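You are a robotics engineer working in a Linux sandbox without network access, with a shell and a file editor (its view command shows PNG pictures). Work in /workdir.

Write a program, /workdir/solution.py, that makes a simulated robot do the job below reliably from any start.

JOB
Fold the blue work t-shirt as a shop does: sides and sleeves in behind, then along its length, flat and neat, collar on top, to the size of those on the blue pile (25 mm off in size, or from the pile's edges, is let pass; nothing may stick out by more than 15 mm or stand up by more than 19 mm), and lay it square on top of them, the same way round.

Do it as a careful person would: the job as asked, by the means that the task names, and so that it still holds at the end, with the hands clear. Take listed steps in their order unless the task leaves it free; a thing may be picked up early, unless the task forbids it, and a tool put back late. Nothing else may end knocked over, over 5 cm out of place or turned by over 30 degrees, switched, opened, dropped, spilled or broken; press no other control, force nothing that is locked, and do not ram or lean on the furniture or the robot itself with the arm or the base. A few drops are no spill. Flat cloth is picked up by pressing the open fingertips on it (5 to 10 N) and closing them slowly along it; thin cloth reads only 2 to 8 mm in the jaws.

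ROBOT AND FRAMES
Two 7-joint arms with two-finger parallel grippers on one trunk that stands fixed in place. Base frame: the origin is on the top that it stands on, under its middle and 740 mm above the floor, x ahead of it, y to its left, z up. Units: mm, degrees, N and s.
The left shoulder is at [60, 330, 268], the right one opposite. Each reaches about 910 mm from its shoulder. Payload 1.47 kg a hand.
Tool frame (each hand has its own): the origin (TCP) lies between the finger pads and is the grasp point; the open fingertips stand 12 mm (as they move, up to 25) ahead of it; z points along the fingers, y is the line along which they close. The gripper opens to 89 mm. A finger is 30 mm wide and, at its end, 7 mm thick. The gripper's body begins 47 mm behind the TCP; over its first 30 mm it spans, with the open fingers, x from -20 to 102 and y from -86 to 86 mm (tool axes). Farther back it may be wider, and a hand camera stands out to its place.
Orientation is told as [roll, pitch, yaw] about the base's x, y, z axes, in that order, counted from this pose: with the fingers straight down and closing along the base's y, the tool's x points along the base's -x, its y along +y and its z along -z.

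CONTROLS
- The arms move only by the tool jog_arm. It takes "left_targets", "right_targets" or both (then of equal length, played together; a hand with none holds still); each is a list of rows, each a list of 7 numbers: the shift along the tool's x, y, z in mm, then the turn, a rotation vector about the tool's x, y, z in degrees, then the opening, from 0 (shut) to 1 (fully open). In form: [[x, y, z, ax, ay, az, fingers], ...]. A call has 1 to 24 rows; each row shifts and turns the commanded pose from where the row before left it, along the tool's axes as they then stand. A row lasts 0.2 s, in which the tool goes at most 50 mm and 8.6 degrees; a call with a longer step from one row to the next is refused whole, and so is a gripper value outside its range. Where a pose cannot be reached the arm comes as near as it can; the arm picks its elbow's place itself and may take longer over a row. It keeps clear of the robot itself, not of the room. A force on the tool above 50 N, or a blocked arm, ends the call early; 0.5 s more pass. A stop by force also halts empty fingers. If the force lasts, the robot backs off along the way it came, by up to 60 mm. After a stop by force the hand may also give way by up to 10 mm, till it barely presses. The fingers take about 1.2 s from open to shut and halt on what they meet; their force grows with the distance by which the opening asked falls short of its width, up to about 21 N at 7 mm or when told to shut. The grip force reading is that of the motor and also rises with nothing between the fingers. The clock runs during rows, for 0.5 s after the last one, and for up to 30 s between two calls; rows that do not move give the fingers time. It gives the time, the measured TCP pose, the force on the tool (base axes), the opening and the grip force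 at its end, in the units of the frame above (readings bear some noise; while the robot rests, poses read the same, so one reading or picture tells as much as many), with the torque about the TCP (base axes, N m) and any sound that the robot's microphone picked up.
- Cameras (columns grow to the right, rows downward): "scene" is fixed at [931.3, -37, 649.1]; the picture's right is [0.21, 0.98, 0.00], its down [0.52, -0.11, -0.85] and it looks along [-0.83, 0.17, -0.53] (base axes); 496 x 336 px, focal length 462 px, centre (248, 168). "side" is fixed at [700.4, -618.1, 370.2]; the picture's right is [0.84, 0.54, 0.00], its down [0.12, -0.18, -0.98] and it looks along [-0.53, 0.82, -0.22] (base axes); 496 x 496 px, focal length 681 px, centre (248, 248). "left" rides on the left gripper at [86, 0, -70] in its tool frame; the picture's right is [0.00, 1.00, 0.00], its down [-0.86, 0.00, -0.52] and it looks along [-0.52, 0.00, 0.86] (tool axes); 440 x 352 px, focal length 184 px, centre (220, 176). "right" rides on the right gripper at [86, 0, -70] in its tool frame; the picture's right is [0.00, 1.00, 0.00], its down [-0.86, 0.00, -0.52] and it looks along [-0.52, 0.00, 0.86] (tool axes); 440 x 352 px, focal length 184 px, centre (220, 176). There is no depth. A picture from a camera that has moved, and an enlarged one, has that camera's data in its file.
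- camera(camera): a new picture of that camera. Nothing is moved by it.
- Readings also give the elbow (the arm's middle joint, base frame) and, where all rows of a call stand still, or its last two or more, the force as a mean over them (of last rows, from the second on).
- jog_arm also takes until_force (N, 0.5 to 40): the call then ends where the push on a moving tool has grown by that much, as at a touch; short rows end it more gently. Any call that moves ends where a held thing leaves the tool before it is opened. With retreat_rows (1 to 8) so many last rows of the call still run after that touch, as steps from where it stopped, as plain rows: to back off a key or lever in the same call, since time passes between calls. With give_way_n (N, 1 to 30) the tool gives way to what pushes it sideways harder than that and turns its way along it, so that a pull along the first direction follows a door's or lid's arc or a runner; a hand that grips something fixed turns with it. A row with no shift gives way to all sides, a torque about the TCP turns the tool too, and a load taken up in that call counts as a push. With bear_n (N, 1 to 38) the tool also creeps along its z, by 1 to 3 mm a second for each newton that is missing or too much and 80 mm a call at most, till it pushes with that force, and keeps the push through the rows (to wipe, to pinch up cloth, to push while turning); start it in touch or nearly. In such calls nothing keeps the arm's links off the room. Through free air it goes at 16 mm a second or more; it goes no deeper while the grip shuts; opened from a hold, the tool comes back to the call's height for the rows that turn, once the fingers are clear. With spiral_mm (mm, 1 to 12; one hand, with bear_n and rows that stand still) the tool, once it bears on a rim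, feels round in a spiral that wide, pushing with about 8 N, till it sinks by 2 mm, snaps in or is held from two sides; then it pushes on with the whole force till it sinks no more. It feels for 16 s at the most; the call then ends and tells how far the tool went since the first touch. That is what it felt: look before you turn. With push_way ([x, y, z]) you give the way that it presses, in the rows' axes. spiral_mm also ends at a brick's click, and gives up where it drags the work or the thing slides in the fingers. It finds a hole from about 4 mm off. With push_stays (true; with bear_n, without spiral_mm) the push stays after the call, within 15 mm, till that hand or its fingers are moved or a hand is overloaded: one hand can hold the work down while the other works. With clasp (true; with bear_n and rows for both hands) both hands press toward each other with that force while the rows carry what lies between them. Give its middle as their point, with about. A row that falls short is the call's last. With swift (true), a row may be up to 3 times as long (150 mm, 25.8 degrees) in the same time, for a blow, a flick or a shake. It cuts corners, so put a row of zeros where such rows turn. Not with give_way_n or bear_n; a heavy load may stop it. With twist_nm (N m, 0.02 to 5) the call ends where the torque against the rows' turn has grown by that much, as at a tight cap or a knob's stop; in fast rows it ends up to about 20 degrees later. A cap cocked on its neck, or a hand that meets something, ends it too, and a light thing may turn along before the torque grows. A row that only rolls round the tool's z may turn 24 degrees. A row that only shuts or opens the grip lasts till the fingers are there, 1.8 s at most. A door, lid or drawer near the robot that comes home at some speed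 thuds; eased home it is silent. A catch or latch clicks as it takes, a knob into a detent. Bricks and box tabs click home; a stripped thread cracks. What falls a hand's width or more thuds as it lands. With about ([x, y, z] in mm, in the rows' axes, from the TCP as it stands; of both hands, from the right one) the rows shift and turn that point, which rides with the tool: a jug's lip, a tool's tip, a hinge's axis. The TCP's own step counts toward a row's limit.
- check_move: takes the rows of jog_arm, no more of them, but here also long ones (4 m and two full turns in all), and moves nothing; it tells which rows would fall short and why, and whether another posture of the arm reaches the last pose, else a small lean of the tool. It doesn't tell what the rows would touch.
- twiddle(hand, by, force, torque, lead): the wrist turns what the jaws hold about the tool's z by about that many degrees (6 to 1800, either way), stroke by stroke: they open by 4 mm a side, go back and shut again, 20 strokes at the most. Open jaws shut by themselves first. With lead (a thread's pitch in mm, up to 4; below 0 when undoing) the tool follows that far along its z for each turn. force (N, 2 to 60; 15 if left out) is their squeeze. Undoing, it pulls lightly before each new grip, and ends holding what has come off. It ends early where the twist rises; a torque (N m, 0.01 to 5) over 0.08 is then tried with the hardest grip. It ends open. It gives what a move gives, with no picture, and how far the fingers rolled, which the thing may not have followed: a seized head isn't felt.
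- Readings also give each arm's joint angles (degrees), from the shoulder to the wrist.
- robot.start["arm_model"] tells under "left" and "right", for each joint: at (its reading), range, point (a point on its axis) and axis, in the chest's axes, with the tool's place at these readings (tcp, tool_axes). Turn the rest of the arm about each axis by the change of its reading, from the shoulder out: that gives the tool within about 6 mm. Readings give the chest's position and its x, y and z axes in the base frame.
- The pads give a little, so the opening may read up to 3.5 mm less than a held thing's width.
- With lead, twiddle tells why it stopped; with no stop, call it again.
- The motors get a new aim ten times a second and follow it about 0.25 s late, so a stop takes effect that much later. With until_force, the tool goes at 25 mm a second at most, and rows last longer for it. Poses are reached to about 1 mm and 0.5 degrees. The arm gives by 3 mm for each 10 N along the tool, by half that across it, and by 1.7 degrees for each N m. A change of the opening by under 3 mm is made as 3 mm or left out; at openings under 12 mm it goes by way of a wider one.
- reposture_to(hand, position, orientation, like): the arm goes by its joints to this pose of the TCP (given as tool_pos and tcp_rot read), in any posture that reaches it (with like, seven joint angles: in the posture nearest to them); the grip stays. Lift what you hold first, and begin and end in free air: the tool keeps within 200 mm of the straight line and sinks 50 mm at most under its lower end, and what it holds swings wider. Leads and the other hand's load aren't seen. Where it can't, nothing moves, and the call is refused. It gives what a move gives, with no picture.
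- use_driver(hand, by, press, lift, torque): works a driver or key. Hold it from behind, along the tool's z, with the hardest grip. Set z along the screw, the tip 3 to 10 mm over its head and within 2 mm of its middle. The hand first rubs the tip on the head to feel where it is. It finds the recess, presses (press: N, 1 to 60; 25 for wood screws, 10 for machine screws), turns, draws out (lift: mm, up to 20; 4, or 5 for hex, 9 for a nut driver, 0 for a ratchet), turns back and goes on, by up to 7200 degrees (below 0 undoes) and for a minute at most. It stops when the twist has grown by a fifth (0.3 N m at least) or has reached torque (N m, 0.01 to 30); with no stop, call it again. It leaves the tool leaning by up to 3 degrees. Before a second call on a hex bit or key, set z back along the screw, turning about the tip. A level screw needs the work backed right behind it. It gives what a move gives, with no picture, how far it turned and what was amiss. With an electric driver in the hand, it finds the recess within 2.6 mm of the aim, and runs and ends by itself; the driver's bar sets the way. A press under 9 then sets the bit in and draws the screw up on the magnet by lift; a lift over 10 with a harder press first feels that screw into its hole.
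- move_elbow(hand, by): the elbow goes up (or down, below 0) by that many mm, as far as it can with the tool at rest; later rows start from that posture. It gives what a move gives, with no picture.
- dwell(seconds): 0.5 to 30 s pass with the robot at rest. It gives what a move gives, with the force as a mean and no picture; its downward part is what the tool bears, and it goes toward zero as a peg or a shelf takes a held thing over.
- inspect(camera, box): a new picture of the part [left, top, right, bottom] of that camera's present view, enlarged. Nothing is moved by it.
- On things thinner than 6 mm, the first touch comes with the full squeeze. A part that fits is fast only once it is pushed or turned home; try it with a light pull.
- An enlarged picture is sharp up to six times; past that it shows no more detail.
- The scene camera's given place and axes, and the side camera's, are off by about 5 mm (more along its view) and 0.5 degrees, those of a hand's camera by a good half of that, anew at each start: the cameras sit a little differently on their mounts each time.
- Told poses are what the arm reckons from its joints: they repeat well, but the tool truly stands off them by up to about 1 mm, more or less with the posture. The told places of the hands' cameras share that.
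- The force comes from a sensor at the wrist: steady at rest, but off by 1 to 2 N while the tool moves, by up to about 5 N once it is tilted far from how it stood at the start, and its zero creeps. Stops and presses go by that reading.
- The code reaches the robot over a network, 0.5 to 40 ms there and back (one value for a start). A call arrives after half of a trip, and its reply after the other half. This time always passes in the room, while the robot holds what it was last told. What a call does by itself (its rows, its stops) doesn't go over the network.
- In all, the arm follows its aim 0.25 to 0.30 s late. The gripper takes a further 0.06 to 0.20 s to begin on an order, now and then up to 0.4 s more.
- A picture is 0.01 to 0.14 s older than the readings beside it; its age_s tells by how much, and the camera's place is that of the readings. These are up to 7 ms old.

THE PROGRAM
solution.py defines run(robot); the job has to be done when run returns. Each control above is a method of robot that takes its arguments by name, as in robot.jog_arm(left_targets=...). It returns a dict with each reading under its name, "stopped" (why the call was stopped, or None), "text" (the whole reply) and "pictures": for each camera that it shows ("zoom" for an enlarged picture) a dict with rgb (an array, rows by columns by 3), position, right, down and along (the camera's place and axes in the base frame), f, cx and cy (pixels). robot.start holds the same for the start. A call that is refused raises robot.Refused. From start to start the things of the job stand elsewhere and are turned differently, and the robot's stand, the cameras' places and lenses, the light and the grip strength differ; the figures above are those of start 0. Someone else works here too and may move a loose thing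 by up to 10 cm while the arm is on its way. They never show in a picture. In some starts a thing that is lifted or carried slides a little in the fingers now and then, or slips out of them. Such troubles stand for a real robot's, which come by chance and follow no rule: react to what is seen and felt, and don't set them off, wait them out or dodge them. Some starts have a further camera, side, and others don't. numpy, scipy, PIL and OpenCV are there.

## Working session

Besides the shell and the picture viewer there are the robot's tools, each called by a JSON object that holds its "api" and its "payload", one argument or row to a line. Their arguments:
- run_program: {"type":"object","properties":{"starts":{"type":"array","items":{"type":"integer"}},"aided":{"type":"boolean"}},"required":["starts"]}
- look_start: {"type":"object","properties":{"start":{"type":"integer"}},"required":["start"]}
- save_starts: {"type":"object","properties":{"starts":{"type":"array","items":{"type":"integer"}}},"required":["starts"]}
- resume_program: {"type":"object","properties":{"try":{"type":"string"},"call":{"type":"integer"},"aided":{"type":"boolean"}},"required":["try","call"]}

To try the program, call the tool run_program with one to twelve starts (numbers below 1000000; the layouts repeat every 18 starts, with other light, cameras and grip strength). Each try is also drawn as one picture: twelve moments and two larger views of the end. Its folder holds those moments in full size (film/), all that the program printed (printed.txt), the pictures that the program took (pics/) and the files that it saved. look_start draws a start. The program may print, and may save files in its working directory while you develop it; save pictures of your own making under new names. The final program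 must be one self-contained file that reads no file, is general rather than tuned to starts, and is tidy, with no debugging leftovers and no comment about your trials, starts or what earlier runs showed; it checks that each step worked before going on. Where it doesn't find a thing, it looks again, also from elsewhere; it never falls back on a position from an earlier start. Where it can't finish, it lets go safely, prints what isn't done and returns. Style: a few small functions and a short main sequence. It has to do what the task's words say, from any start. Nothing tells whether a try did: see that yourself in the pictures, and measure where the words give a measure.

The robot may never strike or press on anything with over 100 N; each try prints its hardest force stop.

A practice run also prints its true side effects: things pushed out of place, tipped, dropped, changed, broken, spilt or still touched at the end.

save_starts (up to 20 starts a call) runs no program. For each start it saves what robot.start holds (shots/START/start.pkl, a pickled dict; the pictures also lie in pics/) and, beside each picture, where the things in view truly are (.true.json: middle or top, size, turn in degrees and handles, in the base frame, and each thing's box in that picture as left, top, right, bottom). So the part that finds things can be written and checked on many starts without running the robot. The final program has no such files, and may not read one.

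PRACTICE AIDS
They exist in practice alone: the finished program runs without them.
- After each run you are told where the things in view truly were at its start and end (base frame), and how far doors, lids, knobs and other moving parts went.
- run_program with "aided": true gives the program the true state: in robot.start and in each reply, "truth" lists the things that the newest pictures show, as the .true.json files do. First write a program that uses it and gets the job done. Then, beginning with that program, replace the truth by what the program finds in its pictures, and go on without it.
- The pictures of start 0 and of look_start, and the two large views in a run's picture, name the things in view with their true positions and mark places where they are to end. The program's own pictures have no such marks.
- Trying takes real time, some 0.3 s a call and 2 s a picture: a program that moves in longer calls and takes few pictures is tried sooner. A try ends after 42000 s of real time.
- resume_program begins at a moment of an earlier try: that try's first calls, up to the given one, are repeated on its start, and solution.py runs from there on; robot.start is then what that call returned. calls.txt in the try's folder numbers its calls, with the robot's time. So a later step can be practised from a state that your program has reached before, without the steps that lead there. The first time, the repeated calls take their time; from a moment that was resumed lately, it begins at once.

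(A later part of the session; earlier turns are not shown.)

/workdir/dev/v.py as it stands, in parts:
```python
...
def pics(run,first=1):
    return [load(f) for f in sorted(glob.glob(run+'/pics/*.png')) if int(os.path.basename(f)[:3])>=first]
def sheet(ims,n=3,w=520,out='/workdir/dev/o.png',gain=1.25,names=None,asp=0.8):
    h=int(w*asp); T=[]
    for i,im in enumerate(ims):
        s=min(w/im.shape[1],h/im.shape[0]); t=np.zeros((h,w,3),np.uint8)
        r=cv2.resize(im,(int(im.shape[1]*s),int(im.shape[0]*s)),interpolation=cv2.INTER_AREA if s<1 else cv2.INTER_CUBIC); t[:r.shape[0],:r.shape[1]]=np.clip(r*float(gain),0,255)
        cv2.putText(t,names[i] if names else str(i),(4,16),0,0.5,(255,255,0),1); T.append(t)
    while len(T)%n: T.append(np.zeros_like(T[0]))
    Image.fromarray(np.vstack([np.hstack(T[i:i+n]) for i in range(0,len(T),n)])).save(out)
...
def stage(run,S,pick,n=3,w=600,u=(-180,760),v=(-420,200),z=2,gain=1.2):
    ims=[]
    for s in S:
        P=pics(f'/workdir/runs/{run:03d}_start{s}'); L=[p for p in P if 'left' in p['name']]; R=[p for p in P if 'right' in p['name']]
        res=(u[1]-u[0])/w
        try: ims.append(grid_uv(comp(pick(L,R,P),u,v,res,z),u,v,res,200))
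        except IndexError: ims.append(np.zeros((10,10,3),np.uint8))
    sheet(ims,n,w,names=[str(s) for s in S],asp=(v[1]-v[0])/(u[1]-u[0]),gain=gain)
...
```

View /workdir/dev/o1.png

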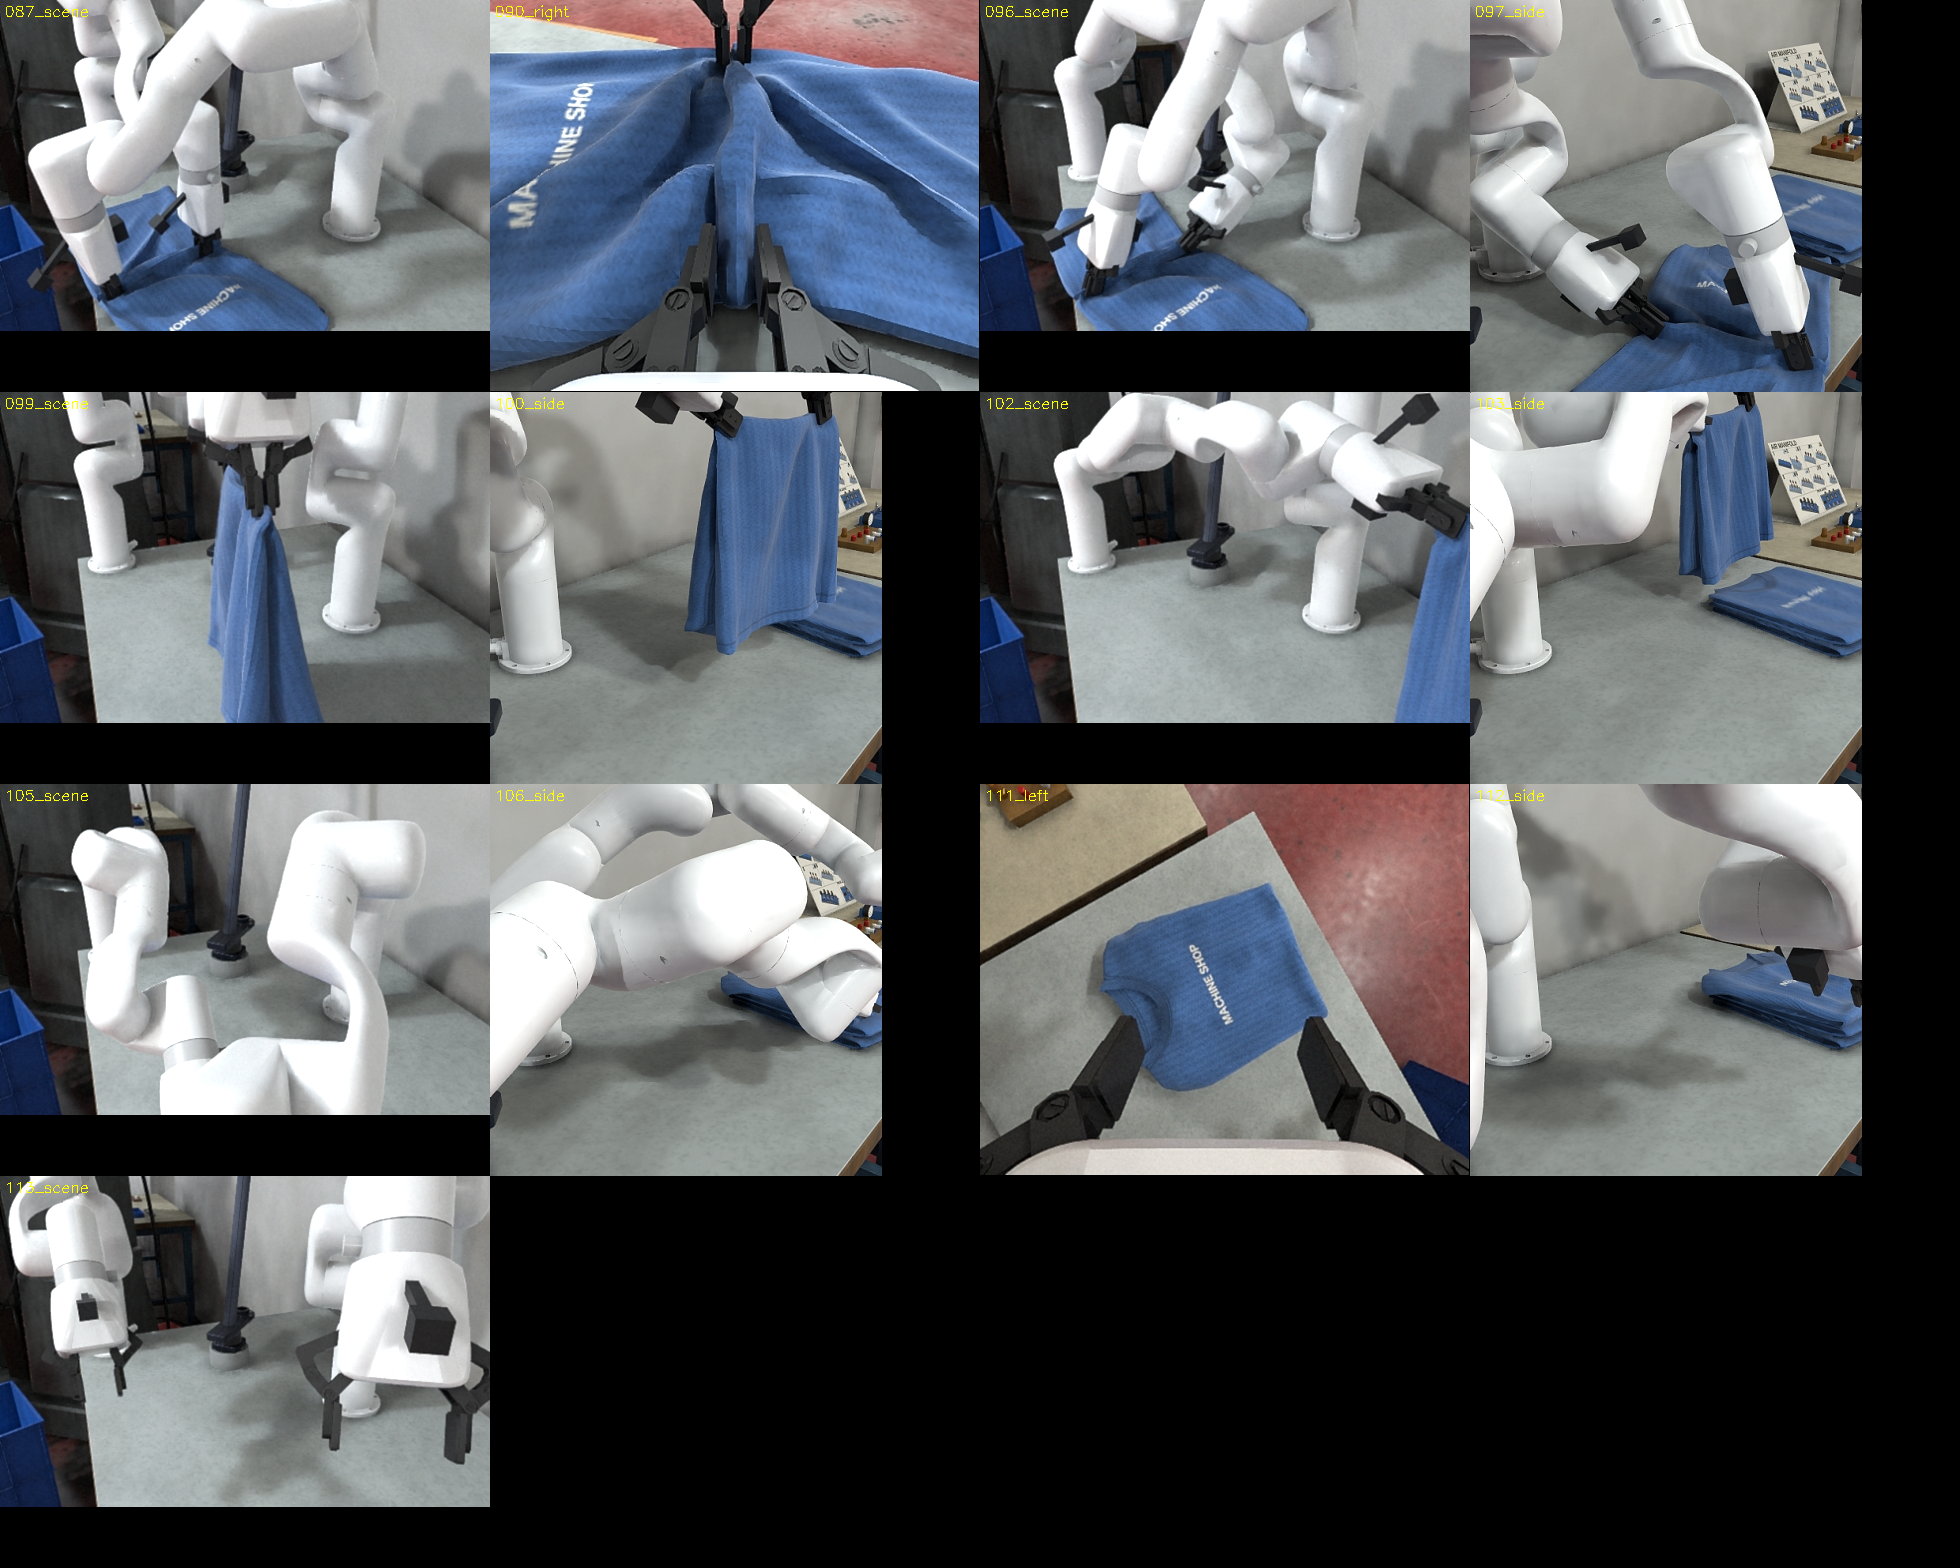

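View /workdir/dev/o2.png

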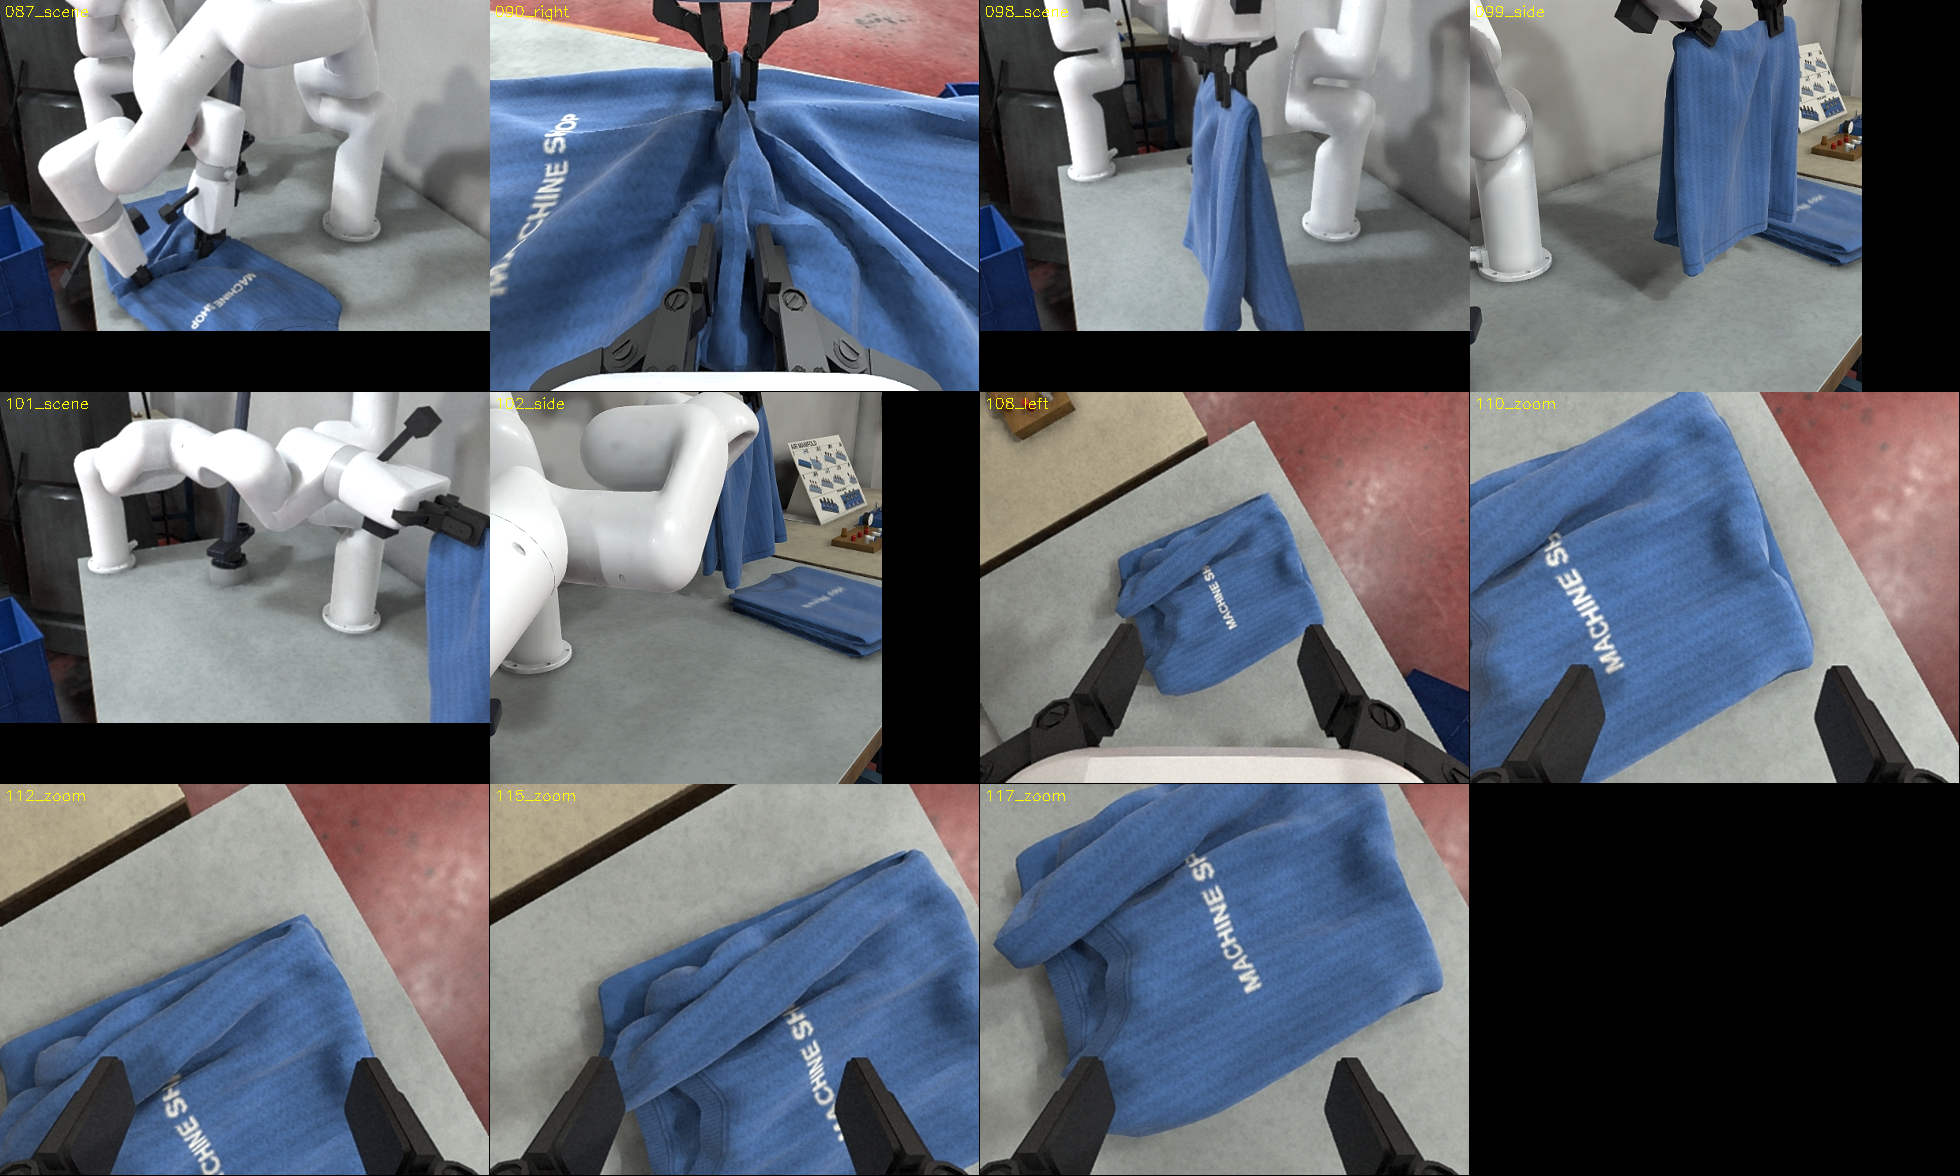

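```bash
cd /workdir/dev; python3 - <<'E'
from v import *
P=pics('/workdir/runs/011_start2')
print([p['name'] for p in P])
sheet([q['rgb'] for q in P if 'left' in q['name'] or 'right' in q['name']][:16],4,480,names=[q['name'] for q in P if 'left' in q['name'] or 'right' in q['name']][:16])
E
sed -E 's/q\[[^]]*\]//g' ../runs/011_start2/log.txt | cut -c1-200 | head -70
```

```text
['002_left', '005_right', '013_right', '020_scene', '022_scene', '026_right', '032_right', '037_left', '038_scene', '043_left', '045_scene', '046_side', '048_scene', '054_left', '055_right', '056_scene', '063_left', '064_right', '066_scene', '067_side', '069_scene', '075_left', '076_right', '077_scene', '084_left', '085_right', '087_scene', '088_side', '090_scene', '091_side', '092_right', '094_scene', '095_left', '096_right', '100_left', '101_side', '102_scene']
(302, 102) {'sw0': 20, 'sw1': 30, 'sw2': 25, 'sw3': 25, 'span': 535, 'tension': 18, 'lift': 245, 'lean': 20, 'back': 225, 'spin': 0, 'dten': 8, 'dstep': 48, 'hemflap': 94, 'swl': 0, 'swr': 0}
1 A t3.2 r3 |l [768, -78, 324] F[0.3, -0.1, -1.4] w88.7  |r [321, -334, 306] F[0.1, 0.2, -0.2] w88.7  
   pic left [[144, -288, 2], [288, -174, 6], [240, -240, 1], [9, -179, 3], [138, -6, 6]] top 65.0 open 0.29
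3 A t6.9 r6 |l [768, -78, 325] F[-0.1, -0.4, -1.0] w88.7  |r [256, -174, 394] F[-1.6, 0.8, -0.9] w88.7  
   pic right [[144, -288, 2], [288, -174, 6], [240, -240, 1], [9, -179, 3], [138, -6, 6]] top 65.0 open 0.29
5 A tip t8.7 r8 |l [768, -78, 325] F[0.4, -0.4, -0.9] w88.7  |r [80, -450, 274] F[0.2, 0.4, -0.3] w88.7  
6 A tip t11.6 r10 |l [59, -172, 150] F[0.1, -0.0, 0.2] w88.7  |r [81, -450, 275] F[0.1, 0.4, -0.5] w88.7  
7 A tip t13.1 r23 |l [39, -172, 6] F[0.1, -0.1, 0.2] w35.5  |r [81, -450, 275] F[-0.1, 0.2, -0.6] w88.7  
8 A tip t20.7 r261 |l [38, -175, 3] F[0.5, -0.5, 5.9] w4.8  |r [81, -450, 275] F[-0.1, 0.3, -0.6] w88.7  
9 A hem t23.3 r347 |l [240, -132, 198] F[-0.1, -0.1, -0.1] w4.4  |r [79, -351, 175] F[-0.1, 0.8, -0.8] w35.9  
   pic right [[145, -289, 4], [288, -174, 6], [240, -240, 1], [233, -107, 204], [137, -6, 6]] top 212.0 open 0.24
11 A hem t25.1 r402 |l [239, -133, 198] F[0.1, -0.2, -0.2] w4.4  |r [166, -270, 7] F[0.1, 0.1, -0.4] w35.9  
12 A hem t32.0 r633 |l [239, -133, 197] F[0.1, -0.2, -0.2] w4.4  |r [168, -271, 3] F[0.8, 0.1, 6.7] w4.4  
13 A out t35.8 r742 |l [464, -454, 431] F[0.9, 0.1, -2.0] w4.0  |r [42, -455, 426] F[0.7, -0.0, 0.6] w3.6  
14 A out t37.5 r779 |l [575, -454, 430] F[0.0, 0.1, -2.3] w4.0  |r [42, -455, 426] F[1.3, -0.0, 0.7] w3.6  
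   pic scene [[24, -444, 430], [18, -501, -31], [430, -477, -252], [564, -431, 418], [622, -462, 67]] top 436.0 open 0.1
16 A in t42.5 r900 |l [427, 97, 11] F[-0.1, -0.4, 1.4] w4.0  |r [-70, -63, 13] F[-0.1, -0.2, -0.4] w3.6  
   pic scene [[-89, -64, 24], [-22, -385, -153], [511, -403, -198], [402, 104, 20], [595, -202, 2]] top 28.0 open 0.73
18 B right t44.5 r951 |l [427, 96, 11] F[-0.1, -0.5, 1.0] w4.0  |r [-72, -64, 13] F[0.1, 0.1, -0.3] w26.4  
19 B right t45.6 r979 |l [427, 96, 11] F[-0.2, -0.2, 1.3] w4.0  |r [-68, -63, 117] F[0.4, 0.4, -0.1] w26.4  
20 B right t47.1 r1012 |l [427, 96, 11] F[-0.1, -0.4, 1.1] w4.0  |r [176, -205, 305] F[-1.6, 0.9, -1.1] w26.4  
   pic right [[-86, -57, 14], [-21, -385, -154], [510, -402, -198], [402, 104, 20], [595, -202, 2]] top 28.0 open 0.73
axis 7.879403107239764 696.2018385497125
22 B right t48.5 r1043 |l [427, 96, 11] F[-0.0, -0.4, 1.1] w4.0  |r [-39, -147, 100] F[0.2, 0.1, -0.1] w26.4  
23 B right t49.7 r1071 |l [427, 96, 11] F[-0.5, -0.2, 1.3] w4.0  |r [-54, -147, 7] F[0.1, 0.2, -0.3] w35.5  
24 B right t57.2 r1275 |l [427, 96, 11] F[-0.1, -0.3, 1.1] w4.0  |r [-52, -146, 3] F[-0.1, 0.8, 5.6] w4.0  
   pic right [[-85, -65, 15], [-32, -381, -138], [506, -404, -197], [402, 104, 20], [594, -202, 2]] top 28.0 open 0.73
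26 B left t58.6 r1307 |l [427, 96, 11] F[0.4, 0.1, 0.5] w27.2  |r [-52, -146, 3] F[-0.1, 0.8, 5.7] w4.0  
27 B left t60.6 r1353 |l [485, 77, 75] F[0.2, 0.2, 0.2] w27.2  |r [-52, -146, 3] F[0.0, 0.8, 5.7] w4.0  
28 B left t62.6 r1401 |l [611, -104, 304] F[0.2, 0.1, -1.1] w27.2  |r [-52, -146, 3] F[-0.1, 0.8, 5.7] w4.0  
   pic left [[-85, -65, 15], [-33, -383, -137], [505, -400, -201], [410, 123, 5], [595, -206, 2]] top 25.0 open 0.73
   pic scene [[-85, -65, 15], [-33, -383, -137], [505, -400, -201], [410, 123, 5], [595, -206, 2]] top 25.0 open 0.73
31 B left t65.1 r1454 |l [548, -73, 110] F[0.2, 0.1, 0.2] w27.2  |r [-52, -146, 3] F[-0.1, 0.8, 5.6] w4.0  
32 B left t66.3 r1478 |l [547, -72, 6] F[-0.2, -0.1, 0.8] w35.1  |r [-52, -146, 3] F[-0.1, 0.8, 5.8] w4.0  
33 B left t73.3 r1648 |l [549, -74, 2] F[-0.9, 0.4, 9.0] w4.0  |r [-52, -146, 3] F[-0.2, 0.8, 5.8] w4.0  
   pic left [[-85, -65, 15], [-32, -381, -138], [512, -400, -195], [425, 115, 3], [593, -195, 2]] top 22.0 open 0.73
35 B fold t75.2 r1691 |l [609, -143, 241] F[-0.9, -0.1, -1.1] w4.0  |r [5, -294, 243] F[1.1, -0.0, -0.8] w3.2  
   pic scene [[-15, -286, 155], [24, -378, -117], [564, -402, -160], [520, -183, 34], [648, -210, 133]] top 258.0 open 0.37
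   pic side [[-16, -286, 155], [25, -377, -117], [564, -402, -160], [519, -181, 34], [649, -211, 133]] top 258.0 open 0.37
38 B fold t77.7 r1752 |l [508, 94, 5] F[0.7, -0.4, 0.1] w4.0  |r [-78, -63, 5] F[0.1, -0.7, 4.1] w3.2  
   pic scene [[-74, -139, 2], [-4, -390, -49], [547, -387, -28], [474, -100, 1], [572, -22, 2]] top 24.0 open 0.75
40 B fold t79.9 r1813 |l [508, 94, 6] F[-0.7, 0.6, 3.5] w27.2  |r [-78, -63, 6] F[-0.2, 0.8, 0.7] w26.0  
41 B fold t81.0 r1841 |l [509, 107, 68] F[1.0, 0.1, -0.6] w26.8  |r [-75, -63, 69] F[-0.1, 0.1, 0.0] w26.4  
42 C look t83.1 r1884 |l [629, -45, 303] F[0.1, 0.1, -1.0] w26.8  |r [-75, -63, 69] F[-0.1, 0.2, 0.0] w26.4  
43 C look t84.8 r1915 |l [629, -45, 303] F[-0.1, -0.2, -1.2] w26.8  |r [166, -205, 305] F[-1.6, 0.6, -1.1] w26.4  
   pic left [[-70, -148, 2], [0, -386, -54], [547, -387, -28], [474, -100, 2], [573, -24, 2]] top 23.0 open 0.75
   pic right [[-70, -148, 2], [0, -386, -54], [547, -387, -28], [474, -100, 2], [573, -24, 2]] top 23.0 open 0.75
   pic scene [[-70, -148, 2], [0, -386, -54], [547, -387, -28], [474, -100, 2], [573, -24, 2]] top 23.0 open 0.75
47 C pinch t86.1 r1946 |l [629, -45, 304] F[0.2, -0.2, -0.8] w26.8  |r [4, -315, 100] F[0.4, -0.1, -0.2] w26.4  
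48 C pinch t89.0 r2011 |l [576, -162, 110] F[-0.4, 0.1, 0.0] w26.8  |r [5, -315, 100] F[0.3, -0.1, -0.1] w26.4  
49 C pinch t90.3 r2042 |l [576, -162, 5] F[0.2, -0.1, -0.1] w35.9  |r [-11, -315, 6] F[0.4, 0.2, 0.3] w35.1  
50 C pinch t97.9 r2270 |l [578, -163, 2] F[0.2, 0.8, 6.5] w3.6  |r [-10, -315, 4] F[0.6, -0.5, 4.7] w2.9  
   pic left [[-72, -153, 2], [-7, -385, -36], [557, -379, -20], [475, -110, 2], [579, -39, 2]] top 22.0 open 0.74
   pic right [[-72, -153, 2], [-7, -385, -36], [557, -379, -20], [475, -110, 2], [579, -39, 2]] top 22.0 open 0.74
53 C fold t100.3 r2327 |l [535, 61, 240] F[-0.4, -0.2, -0.5] w3.6  |r [-69, -98, 243] F[1.3, 0.4, -0.6] w2.9  
   pic scene [[-39, -165, 2], [-56, -117, 148], [462, 6, 34], [473, -110, 9], [560, 72, 114]] top 254.0 open 0.27
   pic side [[-39, -165, 2], [-56, -117, 148], [463, 2, 34], [473, -110, 9], [561, 73, 114]] top 254.0 open 0.27
56 C fold t102.7 r2382 |l [578, -162, 5] F[-1.6, 0.6, 1.2] w3.6  |r [-8, -316, 5] F[-0.2, 0.8, 0.9] w2.9  
   pic scene [[-42, -170, 2], [-29, -221, 7], [460, 8, 6], [472, -120, 1], [585, -35, 2]] top 36.0 open 0.52
58 C fold t104.1 r2415 |l [579, -162, 7] F[0.0, 0.4, 3.1] w26.8  |r [-8, -317, 5] F[-1.1, 0.1, 1.9] w27.2  
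59 C fold t105.0 r2432 |l [581, -174, 68] F[-0.1, -0.3, 0.3] w26.4  |r [1, -326, 67] F[-0.2, 0.1, -0.9] w26.8  
60 D look t108.2 r2434 |l [629, -47, 304] F[0.4, 0.1, -1.0] w26.4  |r [1, -326, 67] F[-0.4, 0.3, -1.1] w26.8  
61 D look t109.7 r2436 |l [629, -47, 304] F[0.4, 0.3, -1.1] w26.4  |r [166, -204, 305] F[-2.1, 0.4, -1.2] w26.8  
   pic left [[-42, -170, 2], [-29, -218, 2], [462, 6, 6], [471, -120, 1], [586, -33, 2]] top 35.0 open 0.52
   pic right [[-42, -170, 2], [-29, -218, 2], [462, 6, 6], [471, -120, 1], [586, -33, 2]] top 35.0 open 0.52
   pic scene [[-42, -170, 2], [-29, -218, 2], [462, 6, 6], [471, -120, 1], [586, -33, 2]] top 35.0 open 0.52
65 D pinch t112.7 r2440 |l [629, -47, 304] F[0.2, -0.1, -0.9] w26.4  |r [203, 4, 110] F[0.0, 0.1, -0.1] w26.8  
66 D pinch t114.4 r2441 |l [382, -225, 110] F[0.2, 0.4, 0.2] w26.4  |r [203, 4, 110] F[-0.3, -0.1, -0.7] w26.8  
67 D pinch t116.0 r2449 |l [282, -224, 6] F[0.3, 0.6, 0.0] w35.5  |r [223, 5, 6] F[-0.1, -0.5, 0.1] w35.1  
68 D pinch t123.1 r2651 |l [283, -226, 2] F[1.4, 0.4, 6.0] w3.6  |r [225, 6, 5] F[-0.5, -0.8, 7.5] w7.2  
```

View /workdir/dev/o.png

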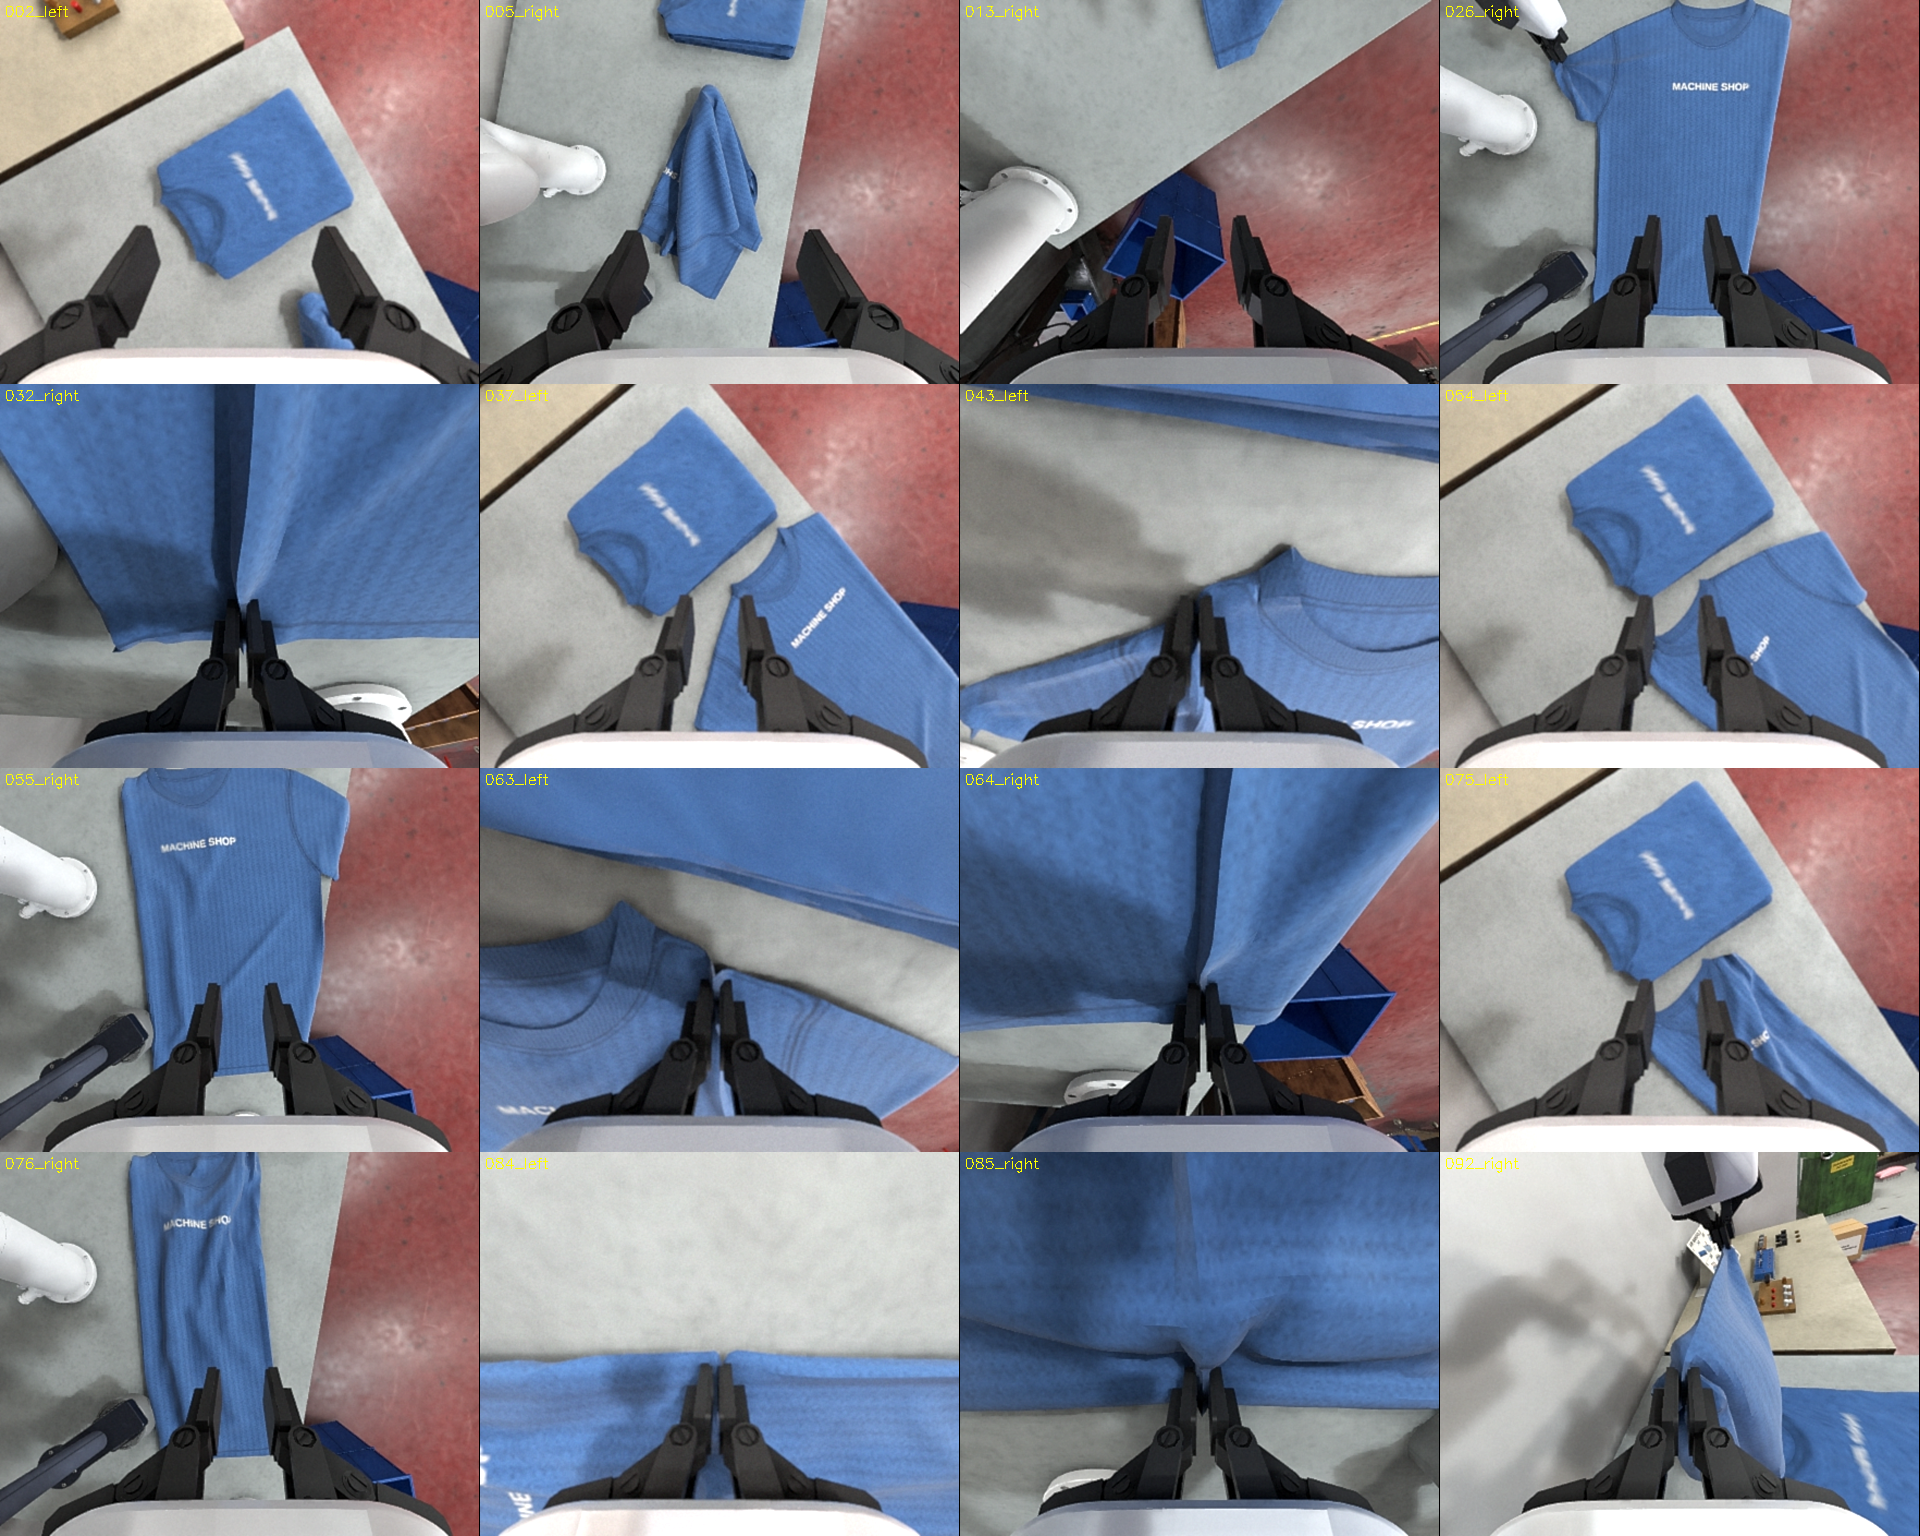

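```bash
cd /workdir/dev; python3 - <<'E'
from v import *
S=[1,2,3,4,5,7,8,9,11,13,14,15]
stage(11,S,lambda L,R,P:[R[0]],n=3,w=640,u=(-150,700),v=(-420,80),z=8)
E
```

```text
(no output)
```

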